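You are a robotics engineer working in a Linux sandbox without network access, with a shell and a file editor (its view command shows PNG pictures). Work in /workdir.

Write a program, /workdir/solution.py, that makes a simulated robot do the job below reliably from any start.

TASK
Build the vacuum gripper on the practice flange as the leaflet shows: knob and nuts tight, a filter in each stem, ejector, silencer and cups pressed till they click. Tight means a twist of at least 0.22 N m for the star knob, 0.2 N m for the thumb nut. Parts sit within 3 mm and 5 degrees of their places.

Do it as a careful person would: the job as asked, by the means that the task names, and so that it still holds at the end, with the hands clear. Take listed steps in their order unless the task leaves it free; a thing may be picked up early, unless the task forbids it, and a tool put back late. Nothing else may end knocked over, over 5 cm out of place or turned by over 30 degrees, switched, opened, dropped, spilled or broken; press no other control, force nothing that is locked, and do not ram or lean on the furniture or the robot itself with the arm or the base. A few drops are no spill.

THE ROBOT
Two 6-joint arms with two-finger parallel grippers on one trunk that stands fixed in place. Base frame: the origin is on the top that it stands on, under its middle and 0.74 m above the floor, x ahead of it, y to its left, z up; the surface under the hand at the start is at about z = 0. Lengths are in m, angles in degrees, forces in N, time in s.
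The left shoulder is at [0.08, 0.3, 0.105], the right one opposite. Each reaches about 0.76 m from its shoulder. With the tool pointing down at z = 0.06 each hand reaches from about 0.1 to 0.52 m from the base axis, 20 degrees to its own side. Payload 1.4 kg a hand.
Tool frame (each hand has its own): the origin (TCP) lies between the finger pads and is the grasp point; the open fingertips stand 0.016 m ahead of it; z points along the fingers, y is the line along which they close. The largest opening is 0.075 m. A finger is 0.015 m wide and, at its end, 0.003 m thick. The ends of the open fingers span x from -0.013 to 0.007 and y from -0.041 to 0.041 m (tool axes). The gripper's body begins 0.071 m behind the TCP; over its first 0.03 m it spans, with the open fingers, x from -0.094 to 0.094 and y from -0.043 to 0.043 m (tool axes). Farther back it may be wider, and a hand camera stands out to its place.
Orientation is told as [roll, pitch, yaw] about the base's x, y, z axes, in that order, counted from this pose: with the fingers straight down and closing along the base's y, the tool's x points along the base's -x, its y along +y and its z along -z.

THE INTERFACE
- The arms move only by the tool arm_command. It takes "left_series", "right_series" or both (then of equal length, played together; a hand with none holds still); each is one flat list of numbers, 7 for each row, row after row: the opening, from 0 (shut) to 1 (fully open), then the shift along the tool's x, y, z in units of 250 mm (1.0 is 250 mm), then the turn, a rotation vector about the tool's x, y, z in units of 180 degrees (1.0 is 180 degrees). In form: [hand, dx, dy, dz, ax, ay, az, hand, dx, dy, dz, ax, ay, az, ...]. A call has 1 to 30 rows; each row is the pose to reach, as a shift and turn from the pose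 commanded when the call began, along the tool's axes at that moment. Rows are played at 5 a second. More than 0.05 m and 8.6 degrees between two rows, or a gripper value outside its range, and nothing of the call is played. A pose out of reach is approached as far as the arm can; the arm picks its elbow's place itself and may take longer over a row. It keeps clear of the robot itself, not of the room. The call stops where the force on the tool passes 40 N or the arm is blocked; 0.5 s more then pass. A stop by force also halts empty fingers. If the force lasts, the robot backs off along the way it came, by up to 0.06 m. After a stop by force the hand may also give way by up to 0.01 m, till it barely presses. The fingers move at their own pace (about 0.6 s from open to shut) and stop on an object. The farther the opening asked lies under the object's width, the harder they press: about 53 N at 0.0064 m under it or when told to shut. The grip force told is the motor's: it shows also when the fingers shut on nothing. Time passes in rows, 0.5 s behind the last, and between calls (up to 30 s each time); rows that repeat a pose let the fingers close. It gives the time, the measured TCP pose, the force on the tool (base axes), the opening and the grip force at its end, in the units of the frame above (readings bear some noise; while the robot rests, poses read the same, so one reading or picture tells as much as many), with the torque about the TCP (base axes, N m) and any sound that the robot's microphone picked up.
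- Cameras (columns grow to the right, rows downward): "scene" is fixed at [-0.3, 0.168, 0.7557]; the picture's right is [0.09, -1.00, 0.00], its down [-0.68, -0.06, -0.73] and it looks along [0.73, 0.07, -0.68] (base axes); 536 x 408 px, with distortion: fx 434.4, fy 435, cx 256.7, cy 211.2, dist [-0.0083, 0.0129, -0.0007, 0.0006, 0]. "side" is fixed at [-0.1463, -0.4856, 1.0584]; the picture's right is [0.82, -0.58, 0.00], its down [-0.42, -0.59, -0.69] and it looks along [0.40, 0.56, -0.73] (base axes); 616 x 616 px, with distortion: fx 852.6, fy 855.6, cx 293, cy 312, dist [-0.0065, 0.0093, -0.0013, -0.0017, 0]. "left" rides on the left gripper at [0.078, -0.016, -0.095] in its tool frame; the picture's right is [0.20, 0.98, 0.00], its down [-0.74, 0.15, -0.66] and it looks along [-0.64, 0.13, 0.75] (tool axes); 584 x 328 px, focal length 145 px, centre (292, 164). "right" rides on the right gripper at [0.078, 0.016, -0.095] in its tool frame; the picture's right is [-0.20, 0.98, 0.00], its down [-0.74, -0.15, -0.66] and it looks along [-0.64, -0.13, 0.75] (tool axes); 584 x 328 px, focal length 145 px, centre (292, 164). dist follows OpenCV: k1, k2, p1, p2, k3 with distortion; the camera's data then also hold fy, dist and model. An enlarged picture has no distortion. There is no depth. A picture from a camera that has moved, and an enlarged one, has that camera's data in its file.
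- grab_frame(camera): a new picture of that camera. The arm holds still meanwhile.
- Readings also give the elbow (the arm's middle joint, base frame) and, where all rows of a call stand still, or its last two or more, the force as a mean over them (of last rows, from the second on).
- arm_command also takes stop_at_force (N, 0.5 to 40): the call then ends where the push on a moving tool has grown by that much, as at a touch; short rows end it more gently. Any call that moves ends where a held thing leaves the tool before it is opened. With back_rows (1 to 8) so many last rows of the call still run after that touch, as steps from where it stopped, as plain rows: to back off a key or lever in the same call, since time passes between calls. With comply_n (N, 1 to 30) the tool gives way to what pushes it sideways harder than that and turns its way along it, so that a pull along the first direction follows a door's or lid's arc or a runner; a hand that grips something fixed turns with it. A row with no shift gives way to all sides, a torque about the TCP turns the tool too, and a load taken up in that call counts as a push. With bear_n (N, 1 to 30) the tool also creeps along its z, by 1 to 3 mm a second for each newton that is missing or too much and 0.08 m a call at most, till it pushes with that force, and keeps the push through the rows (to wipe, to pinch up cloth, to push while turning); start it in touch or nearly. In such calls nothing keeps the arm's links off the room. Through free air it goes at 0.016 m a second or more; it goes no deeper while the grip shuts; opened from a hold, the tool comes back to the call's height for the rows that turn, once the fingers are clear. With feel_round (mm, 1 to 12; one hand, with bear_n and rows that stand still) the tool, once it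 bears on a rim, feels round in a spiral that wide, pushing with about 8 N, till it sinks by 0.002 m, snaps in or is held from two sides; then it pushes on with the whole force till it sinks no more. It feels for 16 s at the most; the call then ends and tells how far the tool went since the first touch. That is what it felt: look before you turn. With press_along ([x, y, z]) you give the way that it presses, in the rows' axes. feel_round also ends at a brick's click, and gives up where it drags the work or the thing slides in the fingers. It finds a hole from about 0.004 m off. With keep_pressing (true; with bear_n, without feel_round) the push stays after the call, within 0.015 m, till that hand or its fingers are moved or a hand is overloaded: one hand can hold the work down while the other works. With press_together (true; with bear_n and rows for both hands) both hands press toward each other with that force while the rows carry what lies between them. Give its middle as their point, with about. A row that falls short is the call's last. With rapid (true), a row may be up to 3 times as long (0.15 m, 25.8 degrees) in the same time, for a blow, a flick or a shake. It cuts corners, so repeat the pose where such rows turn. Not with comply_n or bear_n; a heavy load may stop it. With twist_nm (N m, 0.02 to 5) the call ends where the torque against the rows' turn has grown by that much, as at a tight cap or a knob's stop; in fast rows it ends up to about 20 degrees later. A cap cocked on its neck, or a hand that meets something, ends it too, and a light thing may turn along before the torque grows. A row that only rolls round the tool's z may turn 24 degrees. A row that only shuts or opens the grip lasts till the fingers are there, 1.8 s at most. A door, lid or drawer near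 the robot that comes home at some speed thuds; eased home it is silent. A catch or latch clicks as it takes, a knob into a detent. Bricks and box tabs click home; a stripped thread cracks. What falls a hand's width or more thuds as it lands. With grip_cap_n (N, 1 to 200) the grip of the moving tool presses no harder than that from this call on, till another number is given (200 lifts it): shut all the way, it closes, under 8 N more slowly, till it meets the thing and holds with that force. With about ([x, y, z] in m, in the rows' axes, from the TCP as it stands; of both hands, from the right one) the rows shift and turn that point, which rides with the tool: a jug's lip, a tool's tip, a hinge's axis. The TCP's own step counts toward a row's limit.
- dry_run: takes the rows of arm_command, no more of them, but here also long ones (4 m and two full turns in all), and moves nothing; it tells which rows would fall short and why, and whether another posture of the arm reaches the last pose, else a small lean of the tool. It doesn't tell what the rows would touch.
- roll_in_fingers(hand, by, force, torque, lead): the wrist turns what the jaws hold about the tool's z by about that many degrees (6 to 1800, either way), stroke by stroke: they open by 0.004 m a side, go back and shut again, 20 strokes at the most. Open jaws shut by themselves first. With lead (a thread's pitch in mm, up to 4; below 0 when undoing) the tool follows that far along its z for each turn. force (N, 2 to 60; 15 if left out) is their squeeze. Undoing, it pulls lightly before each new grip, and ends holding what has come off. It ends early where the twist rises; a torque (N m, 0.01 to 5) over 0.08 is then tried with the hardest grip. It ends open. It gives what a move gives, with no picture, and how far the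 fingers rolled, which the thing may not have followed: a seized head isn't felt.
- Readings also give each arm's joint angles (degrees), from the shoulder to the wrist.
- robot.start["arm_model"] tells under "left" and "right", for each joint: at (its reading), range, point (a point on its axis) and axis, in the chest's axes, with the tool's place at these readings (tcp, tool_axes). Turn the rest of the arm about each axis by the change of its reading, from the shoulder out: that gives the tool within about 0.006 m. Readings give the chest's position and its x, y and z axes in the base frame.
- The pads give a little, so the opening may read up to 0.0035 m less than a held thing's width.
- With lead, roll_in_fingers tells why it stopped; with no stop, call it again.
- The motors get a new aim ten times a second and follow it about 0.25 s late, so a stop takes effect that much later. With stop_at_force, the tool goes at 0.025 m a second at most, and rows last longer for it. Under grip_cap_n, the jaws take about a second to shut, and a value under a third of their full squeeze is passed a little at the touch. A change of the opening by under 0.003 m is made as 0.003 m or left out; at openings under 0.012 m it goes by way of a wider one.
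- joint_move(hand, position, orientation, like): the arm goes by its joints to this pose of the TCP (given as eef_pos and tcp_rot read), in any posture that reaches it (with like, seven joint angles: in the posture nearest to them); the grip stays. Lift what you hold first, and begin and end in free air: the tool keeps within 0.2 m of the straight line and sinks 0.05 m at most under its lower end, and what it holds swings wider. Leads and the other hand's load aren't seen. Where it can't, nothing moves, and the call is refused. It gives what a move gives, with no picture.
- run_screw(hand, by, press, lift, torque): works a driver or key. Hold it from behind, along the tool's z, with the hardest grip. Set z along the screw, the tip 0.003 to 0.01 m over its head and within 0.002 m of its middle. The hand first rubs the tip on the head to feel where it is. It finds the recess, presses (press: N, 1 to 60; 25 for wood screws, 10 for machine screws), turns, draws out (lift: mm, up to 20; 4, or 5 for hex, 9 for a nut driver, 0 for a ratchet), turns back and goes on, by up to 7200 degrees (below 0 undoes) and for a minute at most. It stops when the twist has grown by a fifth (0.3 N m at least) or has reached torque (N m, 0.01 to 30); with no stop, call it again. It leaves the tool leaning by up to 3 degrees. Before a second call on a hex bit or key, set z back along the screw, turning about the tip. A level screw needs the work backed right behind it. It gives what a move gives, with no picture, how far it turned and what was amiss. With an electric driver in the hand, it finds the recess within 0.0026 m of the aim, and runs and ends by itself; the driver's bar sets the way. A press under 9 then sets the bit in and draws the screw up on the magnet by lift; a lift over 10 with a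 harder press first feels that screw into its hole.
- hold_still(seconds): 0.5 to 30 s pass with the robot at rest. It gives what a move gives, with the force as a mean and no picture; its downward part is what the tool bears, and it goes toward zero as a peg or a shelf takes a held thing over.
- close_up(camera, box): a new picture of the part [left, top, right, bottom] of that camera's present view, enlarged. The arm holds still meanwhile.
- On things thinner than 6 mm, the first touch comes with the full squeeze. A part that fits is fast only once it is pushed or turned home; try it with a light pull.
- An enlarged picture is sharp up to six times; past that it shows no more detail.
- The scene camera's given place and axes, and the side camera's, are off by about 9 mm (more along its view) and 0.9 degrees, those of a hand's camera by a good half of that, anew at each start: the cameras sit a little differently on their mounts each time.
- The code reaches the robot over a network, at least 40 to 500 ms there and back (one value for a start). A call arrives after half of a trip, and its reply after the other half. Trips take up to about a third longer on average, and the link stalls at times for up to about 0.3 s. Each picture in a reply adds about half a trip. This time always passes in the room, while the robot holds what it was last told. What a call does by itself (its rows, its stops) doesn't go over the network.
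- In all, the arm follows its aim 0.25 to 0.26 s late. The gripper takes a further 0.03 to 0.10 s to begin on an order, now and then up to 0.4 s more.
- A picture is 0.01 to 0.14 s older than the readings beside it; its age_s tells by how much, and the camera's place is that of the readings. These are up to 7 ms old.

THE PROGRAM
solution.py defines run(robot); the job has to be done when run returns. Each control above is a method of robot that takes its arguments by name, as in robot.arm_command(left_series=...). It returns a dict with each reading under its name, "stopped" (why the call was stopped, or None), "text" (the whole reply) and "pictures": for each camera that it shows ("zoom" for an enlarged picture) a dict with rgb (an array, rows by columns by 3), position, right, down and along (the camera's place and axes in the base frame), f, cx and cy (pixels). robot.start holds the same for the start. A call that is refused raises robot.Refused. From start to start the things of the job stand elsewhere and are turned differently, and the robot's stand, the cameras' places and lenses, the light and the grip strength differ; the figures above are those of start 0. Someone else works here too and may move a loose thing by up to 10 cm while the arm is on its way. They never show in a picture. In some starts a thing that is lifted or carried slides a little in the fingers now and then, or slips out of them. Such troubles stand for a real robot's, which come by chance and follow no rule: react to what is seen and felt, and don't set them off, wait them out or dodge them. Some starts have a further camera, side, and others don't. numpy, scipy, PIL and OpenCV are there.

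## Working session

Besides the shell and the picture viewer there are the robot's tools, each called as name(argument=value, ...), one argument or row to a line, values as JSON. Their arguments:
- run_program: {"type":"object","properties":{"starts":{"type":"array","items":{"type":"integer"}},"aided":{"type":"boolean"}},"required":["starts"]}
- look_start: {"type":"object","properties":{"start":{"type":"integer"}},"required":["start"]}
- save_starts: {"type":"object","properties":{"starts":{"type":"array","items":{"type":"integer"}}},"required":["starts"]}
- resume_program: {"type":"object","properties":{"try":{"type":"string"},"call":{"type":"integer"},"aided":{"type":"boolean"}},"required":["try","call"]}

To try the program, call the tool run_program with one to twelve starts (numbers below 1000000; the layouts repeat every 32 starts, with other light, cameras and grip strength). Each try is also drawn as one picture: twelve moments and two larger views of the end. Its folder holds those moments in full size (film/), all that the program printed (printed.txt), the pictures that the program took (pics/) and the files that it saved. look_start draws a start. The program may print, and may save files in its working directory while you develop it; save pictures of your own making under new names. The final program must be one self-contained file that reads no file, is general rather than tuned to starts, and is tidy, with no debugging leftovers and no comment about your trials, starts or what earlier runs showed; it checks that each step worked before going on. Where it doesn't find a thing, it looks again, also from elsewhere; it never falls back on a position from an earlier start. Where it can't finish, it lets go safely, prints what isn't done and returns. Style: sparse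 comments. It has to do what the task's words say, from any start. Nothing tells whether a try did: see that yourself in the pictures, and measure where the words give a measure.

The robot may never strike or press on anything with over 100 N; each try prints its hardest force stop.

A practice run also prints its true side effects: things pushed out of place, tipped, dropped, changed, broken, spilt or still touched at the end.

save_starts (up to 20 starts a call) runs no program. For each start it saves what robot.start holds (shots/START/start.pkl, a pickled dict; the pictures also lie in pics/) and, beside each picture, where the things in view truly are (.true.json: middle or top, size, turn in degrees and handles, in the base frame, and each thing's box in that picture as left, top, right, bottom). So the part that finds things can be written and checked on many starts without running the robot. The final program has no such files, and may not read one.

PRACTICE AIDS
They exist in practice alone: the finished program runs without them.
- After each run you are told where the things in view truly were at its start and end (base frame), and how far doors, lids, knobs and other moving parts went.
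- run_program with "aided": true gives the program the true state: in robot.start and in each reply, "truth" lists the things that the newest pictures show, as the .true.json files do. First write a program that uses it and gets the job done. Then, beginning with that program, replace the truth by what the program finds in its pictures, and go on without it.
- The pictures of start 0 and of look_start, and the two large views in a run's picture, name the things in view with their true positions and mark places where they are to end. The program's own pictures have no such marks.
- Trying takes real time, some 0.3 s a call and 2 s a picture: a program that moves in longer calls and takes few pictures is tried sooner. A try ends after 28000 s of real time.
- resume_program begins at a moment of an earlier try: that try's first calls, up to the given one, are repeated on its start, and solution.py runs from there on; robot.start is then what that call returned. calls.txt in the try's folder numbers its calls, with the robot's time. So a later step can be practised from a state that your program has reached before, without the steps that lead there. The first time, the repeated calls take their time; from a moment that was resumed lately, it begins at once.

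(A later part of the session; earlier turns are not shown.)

```bash
cd /workdir; cat src/room.py src/arm.py
```

```text
# ---------------------------------------------------------------- room for the arm

def balls(a, b, radius, n):
    return np.linspace([*a, radius], [*b, radius], n)


def placed(T, local):
    return np.column_stack([apply(T, local[:, :3]), local[:, 3]])


def rims(spheres, eye, margin):
    """For each ball, points round its outline as seen from the eye."""
    sight = spheres[:, :3] - eye
    a = np.cross(sight, [0.1, 0.2, 1])
    b = np.cross(sight, a)
    turn = np.linspace(0, 2 * math.pi, 12, endpoint=False)[:, None, None]
    ring = np.cos(turn) * a / np.linalg.norm(a, axis=1)[:, None] + np.sin(turn) * b / np.linalg.norm(b, axis=1)[:, None]
    return np.moveaxis(spheres[:, :3] + ring * (spheres[:, 3:] + margin), 0, 1)


def finger_balls():
    z, x0, x1, y0, y1 = np.array(FINGER, float).T
    out = []
    for at in (11.5, 5, -2, -10, -18, -28, -38, -52):
        a, b, inner, outer = (np.interp(at, z, side) for side in (x0, x1, y0, y1))
        r = (outer - inner) / 2
        out.append(balls((a + r, inner + r, at), (b - r, inner + r, at), r, math.ceil((b - a) / (r + 5))))
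    return np.vstack(out) * MM


FINGER_BALLS = finger_balls()
PALM_BALLS = np.vstack([balls((x, -32, -76), (x, 32, -76), 18, 4) for x in (-6, -31, -57, -82)]
                       + [balls((-44, 0, -105), (-44, 0, -150), 34, 3), [(-85, 0, -102, 22)]]) * MM
MAST = np.vstack([balls((0, 0, 0.01), (0, 0, 0.06), 0.052, 3), balls((-0.01, 0, 0.11), (-0.16, 0, 0.54), 0.028, 16),
                  [(-0.15, 0, 0.6, 0.04), (-0.11, 0, 0.66, 0.11)]])
WRIST_MOTOR = np.array([-0.06, 0, 0.06])


def body_balls(hand):
    """The hand behind its fingers, and its camera, as balls (x, y, z, radius) in the tool frame."""
    camera = (78, -16 * SIDE[hand], -95)
    return np.vstack([PALM_BALLS, balls((-15, 0, -135), camera, 10, 7) * MM, np.array([*camera, 20]) * MM])


def link_balls(hand, q):
    """Balls for the column and upper arm, and for the forearm and wrist."""
    base, shoulder, elbow, wrist, cross, _ = chain(hand, q)[0]
    crook = elbow + rz(q[0]) @ ry(q[1] + q[2]) @ [-0.06, 0, 0]
    motor = wrist + rz(q[0]) @ ry(q[1:4].sum()) @ WRIST_MOTOR
    return (np.vstack([balls(base * [1, 1, 0.3], base, 0.048, 3), balls(shoulder, elbow, 0.038, 7)]),
            np.vstack([balls(elbow, crook, 0.052, 2), balls(crook, wrist, 0.036, 6), balls(wrist, cross, 0.044, 3), [[*motor, 0.05]]]))


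SAFE_LOW = np.maximum(LOW, np.radians([-180, -180, 32, -180, -180, -180]))
LIFTS = np.radians([6, 12, 20, 30])
TUCKED = np.radians([[5, 85, 80, 0], [-22, 75, 85, 0]])


class Room:
    """What an arm has to keep clear of, as boxes with rounded edges. A strain is 0 with room to spare and 1 at a touch."""

    def __init__(self, arm, bodies):
        self.arm = arm
        solids = [(b.T, s) for b in list(bodies) + arm.cell.furniture() for s in b.shape.solids]
        spheres = np.vstack([MAST] + [a.balls() for a in arm.cell.arms if a is not arm])
        self.centres = np.vstack([[apply(T, s.centre) for T, s in solids], spheres[:, :3]])
        self.axes = np.array([T[:3, :3] for T, _ in solids] + [np.eye(3)] * len(spheres))
        self.sizes = np.array([[*(s.half - s.corner), (s.z1 - s.z0) / 2, s.corner, 0] for _, s in solids]
                              + [[0, 0, 0, 0, r + 0.012] for r in spheres[:, 3]])
        self.body = body_balls(arm.hand)

    def gaps(self, spheres, among=slice(None)):
        """From each box (rows) to each ball (columns)."""
        sizes = self.sizes[among]
        d = np.abs((spheres[:, :3] - self.centres[among, None]) @ self.axes[among]) - sizes[:, None, :3]
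        x, y, z = d[..., 0], d[..., 1], d[..., 2]
        flat = np.hypot(np.maximum(x, 0), np.maximum(y, 0)) + np.minimum(np.maximum(x, y), 0) - sizes[:, 3:4]
        return np.hypot(np.maximum(flat, 0), np.maximum(z, 0)) + np.minimum(np.maximum(flat, z), 0) - sizes[:, 4:] - spheres[:, 3]

    def clearance(self, points):
        return self.gaps(np.column_stack([points, np.zeros(len(points))])).min(0)

    def crowding(self, q, T, width, margins, load=None):
        """The strain of the arm and what it carries, given the margins wanted for the fingers and for the rest."""
        finger = FINGER_BALLS + [0, width / 2, 0, 0]
        tips = np.vstack([finger, finger * [1, -1, 1, 1]] + ([] if load is None else [load]))
        hand = placed(T, np.vstack([tips, self.body]))
        margin = np.where(np.arange(len(hand)) < len(tips), *margins)
        upper, fore = link_balls(self.arm.hand, q)
        coarse = self.gaps(np.vstack([placed(T, np.array([[-0.02, 0, -0.05, 0.17]])), upper[5:], fore]))
        gaps = self.gaps(hand, coarse[:, 0] < 0).min(0, initial=1.0)
        level = hand[:, 2] - hand[:, 3]
        gaps = np.minimum(gaps, level if load is not None else np.where(margin < margins[1], 1.0, level))
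        own = np.linalg.norm(hand[:, None, :3] - upper[:, :3], axis=2) - hand[:, 3:] - upper[:, 3]
        return 1 - min(1.0, (gaps / margin).min(), coarse[:, 1:].min() / 0.035, (own.min() - 0.014) / 0.025)

    def strain(self, T, width, rises=(0.0,), limit=math.inf):
        """The strain of a working pose and of those above it, the joints' limits included."""
        worst = 0.0
        for rise in rises:
            U = raised(T, rise)
            q = self.arm.tool.joints_for(U)
            slack = -1.0 if q is None else min(3 * (q - SAFE_LOW)[2], (q - LOW).min() * 3, (HIGH - q).min() * 4) / 0.6
            if slack < 0:
                return math.inf
            worst = max(worst, 1 - slack, self.crowding(q, U, width, (0.008, 0.018)))
            if worst > limit:
                break
        return worst

    def route(self, goal):
        """Joint vectors that lead to the goal with room to spare: straight, or by way of raised ones."""
        arm = self.arm
        load = np.zeros((0, 4))
        if arm.held:
            points = apply(arm.held.local, arm.held.shape.points[::1 + len(arm.held.shape.points) // 80])
            load = np.column_stack([points, np.zeros(len(points))])
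        width = arm.width if arm.held else max(arm.width, arm.grip * OPENING)
        outs, ins = ([q] + [q - [0, a, 0, 0, 0, 0] for a in LIFTS] + [np.r_[q[0], tuck, q[5]] for tuck in TUCKED] for q in (arm.aim, goal))
        stations, known = outs + ins, {}
        tips = [forward(arm.hand, q) for q in stations]

        def length(a, b):
            d = gap(tips[a], tips[b])
            return max(np.linalg.norm(d[:3]) / 0.04, np.linalg.norm(d[3:]) / 0.135)

        def strains(a, b):
            if (a, b) not in known:
                n = math.ceil(1.6 * length(a, b)) + 1
                path = np.linspace(stations[a], stations[b], n + 1)[1:n + (b != len(outs))]
                known[a, b] = [self.crowding(q, arm.tool.model(q), width, (0.03, 0.035), load) for q in path]
            return known[a, b]

        def legs(i, j):
            stops = list(dict.fromkeys([0, i, len(outs) + j, len(outs)]))
            return list(zip(stops, stops[1:]))

        best = (math.inf, None, None)
        ways = [legs(i, j) for i in range(len(outs)) for j in range(len(ins))]
        for rows, way in sorted((sum(length(*leg) + 1 for leg in way), way) for way in ways):
            if rows > best[0]:
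                break
            met = np.array([0.0] + [s for leg in way for s in strains(*leg)])
            best = min(best, (rows + 40 * (met ** 4).sum() + 300 * (met > 0.9).sum(), met.max(), way))
        note('route', best[2], 'cost %.0f worst %.2f' % best[:2])
        if best[1] > max(1, self.crowding(arm.aim, arm.tool.model(arm.aim), width, (0.03, 0.035), load)):
            raise Trouble('there is no free way')
        return [stations[b] for _, b in best[2] for _ in range(2)]


# ---------------------------------------------------------------- the arms and the cameras

OPENING = 0.075
SHAKE = np.radians([0.8, 0.8, -1.0, 1.0, 0.5, 0.5])
FRICTION = np.radians([0.2, 0.35, 0.35, 0.35, 0.2, 0.2])
STIFFNESS = np.array([80, 80, 80, 10, 10, 10.0])
FADE = [1.1, -1.0, 0.9, -0.8, 0.7, -0.6, 0.5, -0.35, 0.2, 0, 0]
LEAFLET = pose([0, 0.27, 0.139], rx(math.radians(60)))
WALL = pose([0, 0.51, 0])


def shares(hand, a, b, pace):
    """Shares of the way between two joint vectors that keep each row within the robot's limits."""
    n = 8 if np.abs(a - b).max() > 0.1 else 1
    probes = [forward(hand, a + (b - a) * k / n) for k in range(n + 1)]
    steps = np.array([gap(A, B) for A, B in zip(probes, probes[1:])])
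    rows = max(np.linalg.norm(steps[:, :3], axis=1).max() / 0.04, np.linalg.norm(steps[:, 3:], axis=1).max() / 0.135)
    n = max(1, math.ceil(n * rows / pace))
    return np.arange(1, n + 1) / n


class Arm:
    def __init__(self, cell, hand):
        self.cell, self.hand, self.grip, self.held = cell, hand, 1.0, None
        belief, start = cell.belief, cell.robot.start
        self.tool = Tool(hand, *self.reading(start))
        belief.add(self.tool, self.tool.first_spread())
        self.camera = belief.add(Camera(hand, start['pictures'][hand], self.tool), spread(3.5, 3.5, 0.5, 0.5))
        self.fingers = [belief.add(Thing(kind, np.eye(4), self.tool), spread(0.1)) for kind in ('finger+', 'finger-')]
        self.take(start)
        self.bias = np.zeros(6)
        self.resume()

    def reading(self, reply):
        h = self.hand
        read, told = pose(reply[h + '_eef_pos'], rpy_to_R(reply[h + '_tcp_rot'])), joints_of(h, reply[h + '_joint angles'])
        q = inverse(h, read)
        return read, q if q is not None and np.abs(q - told).max() < 0.01 else told

    def take(self, reply):
        h = self.hand
        self.cell.belief.moved(self.tool, *self.reading(reply))
        self.width = reply[h + '_gripper_width']
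        self.force, self.torque = np.array(reply[h + '_wrist_force']), np.array(reply[h + '_wrist_torque'])
        for finger, sign in zip(self.fingers, (1, -1)):
            finger.local[1, 3] = sign * self.width / 2

    def resume(self):
        """The robot has taken its measured pose for the commanded one."""
        self.command, self.aim = self.tool.read, self.tool.q - self.bias

    @property
    def T(self):
        return self.tool.T

    def bearing(self, p):
        return math.atan2(p[1] - foot(self.hand)[1], p[0] - foot(self.hand)[0])

    def away(self, p):
        return math.hypot(*(p - foot(self.hand))[:2])

    def balls(self):
        return np.vstack([*link_balls(self.hand, self.tool.q), placed(self.T, body_balls(self.hand))])

    def twist(self, p):
        """Torque on the tool about the upright through a point."""
        return float((self.torque + np.cross(self.tool.p - p, self.force))[2])

    def joints(self, T):
        q = self.tool.joints_for(T)
        if q is None or (q < LOW).any() or (q > HIGH).any():
            raise Trouble('a pose lies out of reach')
        return q

    def play(self, path, width=None, **options):
        """Commands a row for each joint vector, more where they lie far apart. True if a twist ended it."""
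        if width is not None:
            self.grip = min(1.0, width / OPENING)
        rows, pace = [], 2 if options.get('rapid') else 1
        for q in path:
            rows += [self.aim + (q - self.aim) * s for s in shares(self.hand, self.aim + self.bias, q + self.bias, pace)]
            self.aim = q
        for k in range(0, len(rows), 30):
            back, series = inv(self.command), []
            for q in rows[k:k + 30]:
                self.command = forward(self.hand, q + self.bias)
                D = back @ self.command
                series += [self.grip, *(D[:3, 3] / 0.25), *(rotvec(D[:3, :3]) / math.pi)]
            reply = self.cell.call('arm_command', **{self.hand + '_series': [round(float(v), 6) for v in series]}, **options)
            stopped = reply['stopped'] or reply.get(self.hand + ' hand out of reach, approached as far as the arm can')
            if stopped:
                self.resume()
                if 'twist_nm' in options and 'torque' in stopped:
                    return True
                raise Trouble(f'the arm stopped ({stopped})')
        if self.held and self.width < 0.6 * PARTS[self.held.kind].width:
            raise Trouble(f'the {self.held.kind} left the fingers')
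        return False

    def straight(self, T, step):
        start = self.tool.model(self.aim)
        d = gap(start, T)
        n = max(1, math.ceil(max(np.linalg.norm(d[:3]) / step, np.linalg.norm(d[3:]) / 0.1)))
        return [self.joints(between(start, T, k / n)) for k in range(1, n + 1)]

    def line(self, T, step=0.012):
        """A straight move, each joint led by as much as its friction holds it back."""
        path = self.straight(T, step)
        lead = FRICTION * np.tanh((path[-1] - self.tool.q) / FRICTION)
        self.play([q + lead for q in path + path[-1:]])

    def off(self, T):
        return np.linalg.norm(gap(self.T, T)[:3] * [1, 1, 0.4])

    def settle(self, T, within, tries=2):
        """Goes to a near pose with a fading shake, which leaves the joints in the middle of their friction."""
        for _ in range(tries):
            if self.off(T) < within:
                return
            *path, q = self.straight(T, 0.012)
            self.play(path + [q + a * SHAKE for a in FADE])
            miss = 0.7 * np.clip(q - self.tool.q, -0.03, 0.03)
            self.bias, self.aim = self.bias + miss, self.aim - miss

    def set_width(self, width, **options):
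        self.play([self.aim], width, **options)

    def rise(self, height):
        """Goes up, drawing back as far as its reach demands."""
        back = rz(self.bearing(self.tool.p))[:, 0]
        for drawn in np.arange(0, 0.1, 0.005):
            T = nudged(raised(self.T, height), np.r_[-drawn * back, 0, 0, 0])
            q = self.tool.joints_for(T)
            if q is not None and (q < HIGH).all() and (q > LOW).all():
                return self.line(T)
        self.play([self.aim - [0, height / 0.35, 0, 0, 0, 0]])

    def press(self, at, forces):
        """Pushes down at a point with growing force, through the joints' springs, till a click; gives the force felt."""
        rest = self.tool.q - self.bias
        points, axes, _ = chain(self.hand, rest)
        give = -turns(axes, at - points)[2] / STIFFNESS
        before = felt = 0
        for force in forces:
            self.play([rest + f * give for f in (*np.arange(before + 4, force, 4), force, force)])
            before, felt = force, max(felt, self.force[2])
            note('press', force, self.force, self.width, self.cell.heard)
            if self.cell.clicked():
                break
        self.play([rest + f * give for f in (0.6 * before, 0.3 * before, 0)])
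        return felt


class Cell:
    """The robot, and what it believes about itself and the things around it."""

    def __init__(self, robot):
        self.robot, self.belief, self.things, self.heard = robot, Belief(), [], []
        pictures = robot.start['pictures']
        self.arms = [Arm(self, hand) for hand in SIDE]
        self.fixed = [self.belief.add(Camera(name, pictures[name]), spread(6, 6, 0.6, 0.6)) for name in ('side', 'scene') if name in pictures]

    def call(self, name, **arguments):
        reply = getattr(self.robot, name)(**arguments)
        if 'left_eef_pos' in reply:
            for arm in self.arms:
                arm.take(reply)
        if reply.get('heard'):
            self.heard.append(str(reply['heard']))
        return reply

    def clicked(self):
        return any('snap' in sound or 'click' in sound for sound in self.heard)

    def add(self, kind, local, parent, doubt):
        self.things.append(self.belief.add(Thing(kind, local, parent), doubt))
        return self.things[-1]

    def forget(self, thing):
        for rider in [t for t in self.things if t.parent is thing]:
            self.forget(rider)
        self.things.remove(thing)
        self.belief.remove(thing)

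    def all(self, kind):
        return [t for t in self.things if t.kind == kind]

    def furniture(self):
        """The arms' plinths, and the leaflet and wall behind the flange."""
        bodies = [Body('plinth', pose(foot(hand) * [1, 1, 0])) for hand in SIDE]
        for flange in self.all('flange'):
            bodies += [Body('leaflet', flange.T @ LEAFLET), Body('wall', flange.T @ WALL)]
        return bodies

    def hands(self, but=()):
        return [b for arm in self.arms for b in [f.body() for f in arm.fingers if f not in but] + [Body('palm', arm.T)]]

    def view(self, camera, picture):
        view = View(picture, camera.lens.white)
        if camera.parent:
            self.belief.moved(camera.parent, view.T @ inv(camera.mount), camera.parent.q)
        view.camera, view.T = camera, camera.T
        spheres = [MAST] + [link_balls(a.hand, a.tool.q)[0] if a.camera is camera else a.balls() for a in self.arms]
        view.blocked = view.outlines(rims(np.vstack(spheres), camera.p, 0.008))
        return view

    def snap(self, camera, at=None, radius=0.05):
        if at is None:
            return self.view(camera, self.call('grab_frame', camera=camera.name)['pictures'][camera.name])
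        box = camera.box(at + radius * np.vstack([np.eye(3), -np.eye(3)]), 6)
        return self.view(camera, self.call('close_up', camera=camera.name, box=box)['pictures']['zoom'])

    def in_view(self, view, scale=0.0):
        """The things in the picture that show with at least so many pixels to the millimetre."""
        def shows(thing):
            C = apply(inv(view.T) @ thing.T, thing.shape.points)
            return ((C[:, 2] > 0.03) & view.free(view.pixels(C)) & (view.f[0] * MM > scale * np.linalg.norm(C, axis=1))).any()
        return [t for t in self.things if shows(t)]

    def fit(self, view, things, wide=True):
        others = [t.body() for t in self.in_view(view) if t not in things]
        return self.belief.fit(view, things, others + self.hands(things), wide)

    def match(self, view, suspect=None, play=None, things=None):
        """Takes in what the view shows, and gives the support of each thing that should show; none has any in an unsound fit.
        A suspect thing may have shifted by the given play."""
        things = things or self.in_view(view, 0.3)
        if not things:
            return {}
        fit = self.fit(view, things)
        k = things.index(suspect) if suspect in things else None
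        if k is not None and fit.count[k] >= 12 and fit.support[k] < 0.8:
            before = self.belief.P.copy()
            self.belief.loosen(suspect, play)
            other = self.fit(view, things)
            note('   loosened', suspect.kind, '%.2f -> %.2f' % (fit.support[k], other.support[k]))
            if other.sound() and other.support[k] > max(0.55, fit.support[k] + 0.15):
                fit = other
            else:
                self.belief.P = before
        draw(fit, things)
        if fit.sound():
            self.belief.accept(fit)
            view.T = view.camera.T
        return {t: s * fit.sound() for t, s, n in zip(things, fit.support, fit.count) if n >= 12}

    def look(self, camera, at=None, radius=0.05, **options):
        return self.match(self.snap(camera, at, radius), **options)
```

```bash
cd /workdir; cat src/find.py src/plan.py
```

```text
# ---------------------------------------------------------------- finding things

# For each kind that stands on the table: how many there are, its colour, and the height (mm) at which its outline is sought.
STOCK = {'flange': (1, 'dark', 7), 'frame': (1, 'blue', 14), 'tray': (1, 'wood', 13), 'keeper': (2, 'dark', 14),
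         'cup': (4, 'green', 20), 'knob': (1, 'dark', 11), 'nut': (2, 'yellow', 11)}
POCKETS = ([('stem', (48 * k - 96, 25, TRAY_TOP)) for k in range(4)] + [('filter', (48 * k - 96, -25, 4)) for k in range(4)]
           + [('silencer', (96, -25, TRAY_TOP)), ('ejector', (96, 25, TRAY_TOP))])
RED_AT = {'frame': (PORT_AT, 0, FRAME_THICK), 'tray': (96, 25, 30)}
OBLONG = ('flange', 'frame', 'tray', 'keeper')


def colour_map(view, colour):
    """From 1 where the picture has that colour to -1 where it hasn't."""
    image = cv2.GaussianBlur(view.image, (0, 0), 0.7)
    level = image.mean(2)
    r, g, b = np.moveaxis(image / (level[..., None] + 0.05), 2, 0)
    excess = {'blue': lambda: b - r - 0.5, 'green': lambda: g - (r + b) / 2 - 0.3, 'red': lambda: r - g - 0.8, 'wood': lambda: r - b - 0.25,
              'yellow': lambda: np.minimum((r + g) / 2 - b - 0.55, 0.8 - r + g),
              'dark': lambda: np.minimum(0.5 - level, 0.4 - np.abs(r - b) - np.abs(g - (r + b) / 2))}[colour]()
    return np.clip(excess / 0.1, -1, 1)


def sample(view, image, P):
    C = apply(inv(view.T), P)
    uv = np.where(C[..., 2:] > 0.03, view.pixels(C), -9).clip(-9, 9999).astype(np.float32)
    return cv2.remap(image, uv, None, cv2.INTER_LINEAR)


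def template(kind, yaw, pitch):
    """Weights that add up to 1/2 over a kind's coloured outline and to -1/2 over a ring round it."""
    shape = SHAPES[kind]
    n = int((shape.radius + 0.022) / pitch)
    P = np.dstack([*np.meshgrid(*[np.arange(-n, n + 1) * pitch] * 2), np.zeros((2 * n + 1,) * 2)]) @ rz(yaw)
    own, other = np.zeros((2, 2 * n + 1, 2 * n + 1), bool)
    for solid in shape.solids:
        mask = own if solid.cue == STOCK[kind][1] else other
        mask |= solid.inside(P + solid.centre[2] * UP)
    away = cv2.distanceTransform(np.uint8(~own), cv2.DIST_L2, 3) * pitch
    ring, own = (away > 0.008) & (away < 0.022), own & ~other
    return np.float32(own / own.sum() - ring / ring.sum()) / 2


def on_bench(flange, P):
    """Whether points lie where parts can stand, and not behind the leaflet with its pictures of them."""
    x, y, _ = np.moveaxis(apply(inv(flange.T), P), -1, 0)
    return (np.abs(x) < 0.65) & (y > -0.45) & (y < np.where(np.abs(x) < 0.24, 0.19, 0.3))


def candidates(cell, view, kind, most=4):
    """Poses at which the view seems to show a new thing of that kind, the likeliest first."""
    _, colour, height = STOCK[kind]
    known = [t.body() for t in cell.things] + cell.hands()
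    covered = cv2.dilate(np.uint8(view.outlines([p for b in known for p in b.pieces()]) | view.blocked), np.ones((3, 3)))
    pitch = max(0.003, SHAPES[kind].radius / 22)
    x, y = np.meshgrid(np.arange(-0.05, 1.05, pitch), np.arange(-0.85, 0.85, pitch))
    P = np.dstack([x, y, np.full_like(x, height * MM)])
    signs = sample(view, np.where(covered, np.float32(0), colour_map(view, colour)), P)
    signs *= view.T[2, 3] > 0.35 * np.linalg.norm(P - view.T[:3, 3], axis=2)
    yaws = np.radians(np.arange(0, 180, 7.5)) if kind in OBLONG else [0.0]
    scores = np.array([cv2.filter2D(signs, -1, template(kind, yaw, pitch), borderType=cv2.BORDER_CONSTANT) for yaw in yaws])
    score = scores.max(0)
    for flange in cell.all('flange'):
        score *= on_bench(flange, P)
    found, taken = [], [t.p for t in cell.all(kind)]
    while len(found) < most:
        for p in taken:
            score[np.hypot(x - p[0], y - p[1]) < max(0.035, 0.7 * SHAPES[kind].radius)] = 0
        k = np.unravel_index(score.argmax(), score.shape)
        if score[k] < 0.5:
            break
        found.append(pose([x[k], y[k], 0], rz(yaws[scores[:, k[0], k[1]].argmax()])))
        note('   candidate', kind, show(found[-1]), '%.2f' % score[k])
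        taken = [P[k]]
    return found


def right_way(cell, view, kind, T):
    """Of a pose and its half turn: the flange faces the robot, and frame and tray have a red end."""
    def merit(T):
        if kind == 'flange':
            return T[:2, 1] @ T[:2, 3]
        patch = np.mgrid[-12:13:3, -12:13:3, 0:1][..., 0].T * MM + np.array(RED_AT[kind]) * MM
        return sample(view, red, apply(T, patch)).mean() + 0.05 * T[:3, 0] @ cell.all('flange')[0].T[:3, 0]
    red = colour_map(view, 'red')
    return max(T, T @ pose(R=rz(math.pi)), key=merit) if kind == 'flange' or kind in RED_AT else T


def confirm(cell, camera, kind, T):
    """Takes a thing in, if a close-up shows its edges."""
    view = cell.snap(camera, T[:3, 3], SHAPES[kind].radius + 0.025)
    T = right_way(cell, view, kind, T)
    if kind == 'keeper':
        thing = cell.add(kind, raised(T, REST_TOP * MM / 2), None, spread(4, 6, 2, 5))
    else:
        thing = cell.add(kind, T, None, spread(4, 0.2, 0.1, 5 * (kind in OBLONG)))
    cell.belief.sighted(thing, camera, kind in OBLONG)
    fit = cell.fit(view, [thing])
    draw(fit, [thing])
    if fit.support[0] < 0.6 or fit.count[0] < (150 if kind in OBLONG else 50):
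        cell.forget(thing)
        return None
    cell.belief.accept(fit)
    return thing


# ---------------------------------------------------------------- planning

# Per kind, in mm: the fingertips' height over the part's origin, its width in the grip, the opening to come at it with,
# and the heights over its seat at which it meets what takes it and at which it comes to rest.
Part = collections.namedtuple('Part', 'floor width opening entry rest')
PARTS = {kind: Part(*np.array(sizes) * MM) for kind, sizes in {
    'frame': (5, 48, 68, 30, 0), 'knob': (6, 34, 48, 14, 7), 'stem': (19, 21, 36, 10, 0), 'keeper': (3, 33, 50, 36, 0),
    'nut': (7, 25, 37, 12, 5), 'silencer': (15, 17, 33, 10, 0), 'ejector': (15, 21, 36, 10, 0), 'filter': (18, 10.5, 26, 12, 0),
    'cup': (13, 38, 58, 20, 0)}.items()}
THREADS = {'knob': (1.25 * MM, 0.55), 'nut': (1.0 * MM, 0.45)}  # pitch, and the twist to read (N m), friction included
SNAPS = ('silencer', 'ejector', 'cup')
HEADINGS = {'frame': (0.0, math.pi), 'keeper': (math.pi / 2, -math.pi / 2)}
TILTS = np.radians([16, 10, 22, 28, 3, 33, 37, 41, 45, -6, -14])
HOVER, APPROACH = 0.045, 0.028
HOOK = np.array([0.002, 0, 0.012])

# The tool's pose in the part's frame, the part's turn in its seat, and how far the hand can turn it on from there.
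Grip = collections.namedtuple('Grip', 'cost hold turn stroke')
NO_GRIP = Grip(math.inf, None, 0, 0)


class Seat(Node):
    """A place for a part, on a thing or on the table."""

    def __init__(self, kind, local, parent=None, entry=0.0, final=False):
        super().__init__(local, parent)
        self.kind, self.entry, self.final = kind, entry, final
        self.part, self.grip, self.done = None, None, False


def stance(kind, heading, tilt):
    R = tool_axes(heading, tilt)
    p = -0.012 * R[:, 2]
    p[2] = PARTS[kind].floor + 0.013 * math.cos(tilt) + 0.007 * abs(math.sin(tilt))
    return pose(p, R)


def best_heading(room, kind, T, tilt, rises, limit, headings):
    """The cost and heading of the handiest stance at a part's pose."""
    bearing, best = room.arm.bearing(T[:3, 3]) - yaw_of(T), (math.inf, 0.0)
    for cost, heading in sorted((0.12 * abs(wrap(h - bearing)), h) for h in headings or bearing + np.radians(np.arange(-105, 106, 15))):
        if cost >= best[0]:
            break
        strain = room.strain(T @ stance(kind, heading, tilt), PARTS[kind].opening, rises, min(limit, best[0] - cost))
        if strain < limit:
            best = min(best, (cost + strain, heading))
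    return best


def best_stroke(room, kind, T, tilt, rises, limit):
    """The cost, first heading and length of the longest clockwise stroke at a seat."""
    bearing, step = room.arm.bearing(T[:3, 3]) - yaw_of(T), math.radians(10)
    first, best = None, (math.inf, 0.0, 0.0)
    for heading in bearing + step * np.arange(10, -11, -1):
        if room.strain(T @ stance(kind, heading, tilt), PARTS[kind].opening, rises if first is None else rises[:1], limit) >= limit:
            first = None
        elif first is None:
            first = heading
        elif first - heading > 4.5 * step:
            best = min(best, (1.5 / (first - heading), first, first - heading))
    return best


def plan(arm, source, seat, before, after, limit):
    """The best grip to take a part from a pose, among the bodies before, to a seat, among the bodies after."""
    kind, best = seat.kind, NO_GRIP
    part, goal = Body(kind, source), Body(kind, seat.T)
    lift = np.vstack([apply(raised(source, rise), part.shape.points) for rise in (0.02, 0.035, 0.05, 0.07)])
    if Room(arm, before).clearance(lift).min() < 0.003:
        return best
    here, there = Room(arm, before + [part]), Room(arm, after + [goal])
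    rises = (0, seat.entry, seat.entry + APPROACH)
    for tilt in TILTS:
        for headings in [[h] for h in HEADINGS[kind]] if kind == 'frame' else [HEADINGS.get(kind)]:
            cost = 0.5 * abs(tilt - TILTS[0])
            if cost < best.cost:
                taking, heading = best_heading(here, kind, source, tilt, (0, HOVER / 2, HOVER), limit, headings)
                cost += taking
            if cost >= best.cost:
                continue
            if seat.final and kind in THREADS:
                giving, last, stroke = best_stroke(there, kind, seat.T, tilt, rises, limit)
            else:
                giving, last, stroke = *best_heading(there, kind, seat.T, tilt, rises, limit, headings), 0
            if cost + giving < best.cost:
                best = Grip(cost + giving, stance(kind, heading, tilt), last - heading, stroke)
    return best


def free_spots(arm, part, bodies):
    """Poses on the bench with room around them for a part, the handiest first."""
    flange, room, shape = arm.cell.all('flange')[0], Room(arm, bodies), part.shape
    yaws = yaw_of(part.T) + np.radians([0, 30, -30, 60, -60, 90, -90]) if part.kind in OBLONG else [yaw_of(part.T)]
    rim = shape.points[::1 + len(shape.points) // 40] * [1, 1, 0]
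    spots = []
    for x, y, yaw in itertools.product(np.arange(-0.39, 0.4, 0.03), np.arange(-0.21, 0.13, 0.03), yaws):
        T = pose(apply(flange.T, [x, y, 0]) * [1, 1, 0] - shape.bottom * UP, rz(yaw))
        if 0.2 < arm.away(T[:3, 3]) < 0.5:
            room_left = room.clearance(np.vstack([apply(T, rim + z * UP) for z in (0.01, 0.045)])).min()
            if room_left > 0.02:
                spots.append((np.linalg.norm(T[:3, 3] - part.p) - 5 * min(room_left, 0.06), len(spots), T))
    return [T for *_, T in sorted(spots)]


def hook_pose(arm, tip, tilt, roll):
    R = tool_axes(arm.bearing(tip), tilt) @ rz(roll)
    return pose(tip - R @ HOOK, R)


def hook_point(arm, keeper):
    """Where shut fingertips catch a keeper: low in its nearer hole."""
    hole = min((apply(keeper.T, [0, s * STEM_AT[1] * MM, 0]) for s in (-1, 1)), key=arm.away)
    return hole + 0.004 * rz(arm.bearing(hole))[:, 0] - 0.001 * UP


def drag_path(start, way, tilt):
    """Places of the fingertips, which sink to the table, and tilts, which ease as the hand comes nearer."""
    length = np.linalg.norm(way)
    return [(np.r_[(start + way * s / length)[:2], max(0.0005, start[2] - 0.35 * s)], max(0.5, tilt - 1.75 * s))
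            for s in np.arange(0.02, length + 0.001, 0.02)]


def plan_drag(arm, keeper, seat, bodies):
    """The way, tilt and roll by which a far keeper can be drawn to where the hand can take it."""
    start, room = hook_point(arm, keeper), Room(arm, bodies)
    floor = Room(arm, [b for b in bodies if b.kind != 'keeper' or b.T[2, 3] < REST_TOP * MM / 2])
    options = []
    for roll in np.radians([60, -60, 45, -45]):
        for tilt in np.radians(np.arange(45, 63)):
            strain = room.strain(hook_pose(arm, start, tilt, roll), 0, (0, 0.024))
            if strain < 1:
                options.append((strain + tilt + 0.3 * (abs(roll) < 1), tilt, roll))
    for _, tilt, roll in sorted(options)[:6]:
        for length, angle in itertools.product((0.22, 0.26, 0.3, 0.18), np.radians([0, -10, 10, -20, 20, -30, 30])):
            back = rz(arm.bearing(start) + angle)[:, 0]
            path, end = drag_path(start, -length * back, tilt), pose((start - (length - 0.06) * back) * [1, 1, 0], rz(arm.bearing(start) + angle + math.pi / 2))
            if (floor.clearance(np.array([p for p, _ in path[2:]]) * [1, 1, 0] + 0.005 * UP).min() > 0.04
                    and all(room.strain(hook_pose(arm, p, t, roll), 0) < 0.9 for p, t in path[1::2])
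                    and plan(arm, end, seat, bodies, bodies, 0.7).cost < math.inf):
                return -length * back, tilt, roll
    return None
```

```bash
cd /workdir; cat src/skills.py
```

```text
# ---------------------------------------------------------------- handling one part

STATIONS = [(0, -0.03), (0.2, 0.03), (-0.25, -0.05), (0.16, -0.15), (-0.27, 0.12), (0.36, -0.08), (0, -0.2), (0.4, 0.08),
            (-0.42, 0), (0.36, -0.25), (-0.25, -0.2), (0, 0.12)]
PECKS = np.array([(0, 0), (0, 0), (1.3, 0), (-1.3, 0), (0, 1.3), (0, -1.3), (2.4, 0), (-2.4, 0)]) * MM
PRESSES = (19, 21.5, 24, 26.5, 29, 31)
SEEN, UNSEEN = 0.45, 0.3


def in_hand(along, swing):
    """Spread of a held part: it may sit off along the pads (mm) and swing between them (degrees)."""
    return np.diag([along * MM, 0.3 * MM, along * MM, *np.radians([0.5, swing, 0.5])])


class Worker:
    """One arm that finds, takes and fits parts."""

    def __init__(self, cell, arm):
        self.cell, self.arm = cell, arm
        self.fitted, self.pockets, self.home = cell.all('flange'), list(POCKETS), None

    def bodies(self, but=None):
        return [t.body() for t in self.cell.things if t is not but and t is not self.arm.held]

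    def loose(self, kind=None):
        return [t for t in self.cell.things if kind in (None, t.kind) and t not in self.fitted and t is not self.arm.held]

    def go(self, T, width=None):
        if width is not None:
            self.arm.grip = width / OPENING
        self.arm.play(Room(self.arm, self.bodies()).route(self.arm.joints(T)))

    def look(self, part, margin=0.025, camera=None, play=None):
        """The part's support in a close-up, or None if too little of it shows."""
        if play is None:
            play = in_hand(3, 5) if part is self.arm.held else spread(5, 0.3, 0.2, 4 * (part.kind in OBLONG))
        at, radius = apply(part.T, part.shape.top * UP / 2), part.shape.radius if camera else min(part.shape.radius, 0.05)
        suspect = part.parent if part.parent in self.loose('tray') else part
        if suspect is not part:
            play = spread(4, 0, 0, 2)
        return self.cell.look(camera or self.arm.camera, at, radius + margin, suspect=suspect, play=play).get(part)

    def overlook(self, p, height=0.14):
        """Takes the hand's camera to where it sees a point."""
        arm, room = self.arm, Room(self.arm, self.bodies())
        ahead = rz(arm.bearing(p))[:, 0]
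        for back, tilt in itertools.product((0.02, 0.06, -0.04, 0.1, 0.15, 0.2, 0.25, 0.3), np.radians([5, 20, 35, -10])):
            T = pose(p * [1, 1, 0] - back * ahead + height * UP, tool_axes(arm.bearing(p), tilt))
            if room.strain(T, OPENING, limit=0.2) < 0.2:
                return self.go(T, OPENING)
        raise Trouble('a place cannot be overlooked')

    def lacking(self):
        return [kind for kind, (count, *_) in STOCK.items() if len(self.cell.all(kind)) < count]

    def restock(self):
        for tray in self.cell.all('tray'):
            for kind, at in self.pockets:
                if all(np.linalg.norm(t.local[:3, 3] - np.array(at) * MM) > 0.01 for t in self.cell.things if t.parent is tray):
                    self.cell.add(kind, pose(np.array(at) * MM), tray, spread(0.4, 0.2, 0.2))

    def scan(self, camera):
        """Looks over a camera's whole view, drops what has gone and takes in what is new."""
        cell = self.cell
        view = cell.snap(camera)
        seen = cell.match(view)
        for thing in self.loose():
            if thing.parent is None and seen.get(thing, 1) < UNSEEN and view.free(view.project(thing.p)):
                support = self.look(thing, camera=camera)
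                if support is not None and support < UNSEEN:
                    note('gone', thing.kind, show(thing.T))
                    cell.forget(thing)
        for kind in self.lacking():
            view.T = camera.T
            for T in candidates(cell, view, kind, STOCK[kind][0] + 2):
                if kind in self.lacking() and confirm(cell, camera, kind, T):
                    note('found', kind, camera.name, show(cell.things[-1].T))
                    self.restock()

    def search(self, near=None):
        """Looks for what is lacking, from one place after another."""
        flange = self.cell.all('flange')[0]
        for p in [near] * (near is not None) + [apply(flange.T, [x, y, 0]) for x, y in STATIONS]:
            if not self.lacking():
                return
            try:
                self.overlook(p)
            except Trouble as trouble:
                note('no view', trouble)
                continue
            for camera in [self.arm.camera] + self.cell.fixed:
                if self.lacking():
                    self.scan(camera)

    def lose(self, part):
        place, tray = part.p, part.parent if part.parent in self.loose('tray') else None
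        self.cell.forget(part)
        if tray and (self.look(tray, camera=self.arm.camera) or 0) < SEEN:
            self.cell.forget(tray)
        self.search(place)
        raise Trouble(f'the {part.kind} was not where it had been')

    def take(self, part, hold):
        """Comes down on a part and shuts the fingers on it."""
        arm, sizes, before = self.arm, PARTS[part.kind], part.p
        self.go(raised(part.T @ hold, HOVER), sizes.opening)
        support = self.look(part, 0.055)
        if (support or 0) < UNSEEN and (self.look(part) or 0) < UNSEEN and part not in self.fitted:
            self.lose(part)
        if np.linalg.norm(part.p - before) > 0.012:
            raise Trouble(f'the {part.kind} has shifted')
        arm.line(raised(part.T @ hold, 0.027))
        arm.settle(raised(part.T @ hold, 0.025), 0.003, 1)
        self.look(part)
        arm.line(part.T @ hold)
        arm.settle(part.T @ hold, 0.0015)
        note('take', part.kind, gap(arm.T, part.T @ hold)[:3] * 1e3, arm.force)
        arm.set_width(0, grip_cap_n=15 if part.kind == 'cup' else 200)
        if not 0.75 * sizes.width < arm.width < sizes.width + 0.006:
            raise Trouble(f'the fingers missed the {part.kind}')
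        self.home = Seat(part.kind, part.local, part.parent, sizes.entry if part.parent else 0.0)
        self.home.grip = Grip(0, hold, 0, 0)
        local = inv(arm.T) @ part.T
        square = rot(np.cross(local[:3, :3] @ hold[:3, 1], [0, 1, 0]))
        self.cell.belief.attach(part, arm.tool, pose(local[:3, 3] * [1, 0, 1], square @ local[:3, :3]), in_hand(1.2, 1.5))
        arm.held = part
        note('took', part.kind, arm.width, show(part.local))

    def lift(self, part):
        arm = self.arm
        arm.line(raised(arm.T, 0.015), 0.005)
        arm.rise(HOVER - 0.015)
        if self.home.parent in self.loose('tray'):
            self.pockets = [p for p in self.pockets if np.linalg.norm(np.array(p[1]) * MM - self.home.local[:3, 3]) > 0.01]
            self.cell.belief.loosen(self.home.parent, spread(0.3, 0, 0, 0.1))
        self.look(part)
        note('lifted', show(part.local), arm.force)

    def insert(self, part, seat):
        """Lowers the held part into its seat, lined up by eye; where it meets a rim, it tries again a little aside."""
        arm, entry = self.arm, seat.entry
        rest = PARTS[part.kind].rest if seat.final else 0.0

        def over(height, aside=(0, 0)):
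            T = seat.T @ pose(R=rz(seat.grip.turn)) @ inv(part.local)
            return pose(rz(math.atan2(T[1, 1], T[0, 1]) - math.pi / 2) @ [*aside, height]) @ T

        def depth():
            note('  at', show(inv(seat.T) @ part.T), arm.force)
            return part.p[2] - seat.p[2]

        self.go(over(entry + APPROACH))
        self.look(part, 0.06)
        for attempt, aside in enumerate(PECKS):
            if entry:
                arm.line(over(entry + 0.008))
                arm.settle(over(entry + 0.006), 0.001, 1)
                self.look(part)
                for camera in self.cell.fixed if attempt == 1 or part.kind in OBLONG else ():
                    self.look(part, camera=camera)
                arm.settle(over(entry + 0.005, aside), 0.0007)
                depth()
                arm.line(over(entry - 0.010, aside), 0.0025)
                if depth() > entry - 0.004:
                    continue
            arm.line(over(rest - 0.005, aside), 0.003)
            if depth() < rest + 0.0025 or not entry:
                return arm.line(raised(arm.T, -0.002))
        arm.line(over(entry + 0.02))
        raise Trouble(f'the {part.kind} does not go in')

    def leave(self, seat):
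        """From here on the held part counts as standing in the seat."""
        part, self.arm.held = self.arm.held, None
        oblong = part.kind in OBLONG
        if seat.parent:
            local = seat.local @ pose(R=rz(seat.grip.turn))
            height = np.clip(part.p[2] - seat.p[2], 0, PARTS[part.kind].rest if seat.final else 0)
            self.cell.belief.attach(part, seat.parent, raised(local, height), spread(0.4, 2, 1, 1.2 * oblong))
        else:
            self.cell.belief.attach(part, None, pose([*part.p[:2], seat.p[2]], rz(yaw_of(part.T))), spread(3, 0.3, 0.2, 2 * oblong))

    def let_go(self, kind):
        self.arm.set_width(PARTS[kind].opening)
        self.arm.rise(0.035)

    def screw(self, seat):
        """Runs the gripped part down its thread, stroke by stroke, and tightens it."""
        arm, part, grip = self.arm, seat.part, seat.grip
        (pitch, tight), opening = THREADS[part.kind], PARTS[part.kind].opening
        hold = inv(part.local)
        self.leave(seat)

        def at(angle, push=0.0):
            return arm.joints(raised(seat.T @ pose(R=rz(grip.turn - angle)) @ hold, part.local[2, 3] - seat.local[2, 3] - push))

        def arc(a, b, push=0.0):
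            return [at(angle, push) for angle in (*np.linspace(a, b, 2 + int(abs(b - a) / 0.13))[1:], b)]

        def turned():
            y = (seat.T @ pose(R=rz(grip.turn)) @ hold)[:3, 1]
            return (math.atan2(y[1], y[0]) - math.atan2(arm.T[1, 1], arm.T[0, 1]) + 1) % (2 * math.pi) - 1

        snug = False
        for stroke in range(round(9 * 2 * math.pi / grip.stroke) + 4):
            angle, twists = 0.0, []
            if not snug:
                snug = arm.play(arc(0, grip.stroke, 0.001), twist_nm=0.25) or arm.twist(seat.p) > 0.25
                angle = turned()
            while snug and angle < grip.stroke - (0.07 if twists else min(1.0, grip.stroke / 2)):
                angle += 0.07
                arm.play([at(angle)] * 2)
                twists.append(arm.twist(seat.p))
                if np.mean(([0] + twists)[-2:]) > tight or len(twists) >= 10 and np.mean(twists[-6:]) > 0.73 * tight:
                    note('tight', np.array(twists))
                    return arm.play([at(turned())])
                snug = len(twists) < 6 or np.mean(twists[-4:]) > 0.12
            note('stroke', stroke, '%.0f' % math.degrees(angle), snug, '%.2f' % arm.twist(seat.p), np.array(twists), arm.force, arm.width, show(part.local))
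            part.local[2, 3] = max(seat.local[2, 3], part.local[2, 3] - pitch * angle / (2 * math.pi))
            self.cell.belief.loosen(part, spread(0, 0.3))
            if twists:
                arm.play([at(turned())])
            arm.set_width(opening)
            hold = grip.hold
            arm.play(arc(angle, 0)[1::2] + [at(0)] * 2, rapid=True)
            if stroke % 5 < 2:
                self.look(part, play=spread(0.3, 3, 1))
                arm.play([at(0)] * 2)
            arm.set_width(0)
            if arm.width < 0.75 * PARTS[part.kind].width:
                raise Trouble(f'the fingers missed the {part.kind}')
        raise Trouble(f'the {part.kind} does not get tight')

    def press(self, seat):
        """Presses the gripped part home; if it slides in the fingers instead, their tips press on its top."""
        arm, part, cell = self.arm, seat.part, self.cell
        self.leave(seat)
        cell.heard.clear()
        arm.set_width(0, grip_cap_n=200)
        arm.press(seat.p, PRESSES)
        if not cell.clicked():
            self.let_go(part.kind)
            self.look(part, play=spread(0.5, 3, 2))
            hold = seat.grip.hold
            tips = pose(part.p + (part.shape.top - PARTS[part.kind].floor) * UP, rz(yaw_of(part.T))) @ hold
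            arm.set_width(0.026 if part.kind == 'cup' else 0.004)
            arm.settle(raised(tips, 0.006), 0.001)
            arm.line(raised(tips, -0.006 if part.kind == 'cup' else -0.002), 0.002)
            arm.press(seat.p, PRESSES)
            arm.rise(0.012)
        if not cell.clicked():
            raise Trouble(f'the {part.kind} does not click')

    def drag(self, keeper, way, tilt, roll):
        """Hooks a keeper that lies too far to be gripped and draws it nearer."""
        arm = self.arm

        def hook(height):
            return hook_pose(arm, hook_point(arm, keeper) + height * UP, tilt, roll)

        self.go(nudged(hook(0.055), np.r_[-0.04 * rz(arm.bearing(keeper.p))[:, 0], 0, 0, 0]), 0.03)
        if (self.look(keeper, 0.07) or 0) < UNSEEN:
            self.lose(keeper)
        arm.set_width(0)
        arm.line(hook(0.024))
        arm.settle(hook(0.022), 0.001, 1)
        self.look(keeper, 0.04)
        arm.settle(hook(0.018), 0.001)
        arm.line(hook(0), 0.004)
        dip = 0.0
        for p, lean in drag_path(hook_point(arm, keeper), way, tilt):
            arm.line(hook_pose(arm, p - dip * UP, lean, roll), 0.007)
            dip = np.clip(dip + 0.6 * (apply(arm.T, HOOK)[2] - p[2]), 0, 0.006)
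            note('drag', p * 1e3, apply(arm.T, HOOK) * 1e3, arm.force)
        arm.line(nudged(raised(arm.T, 0.012), np.r_[-0.006 * unit(way), 0, 0, 0]), 0.004)
        arm.rise(0.04)
        self.cell.forget(keeper)
        self.search(p - 0.06 * unit(way))
```

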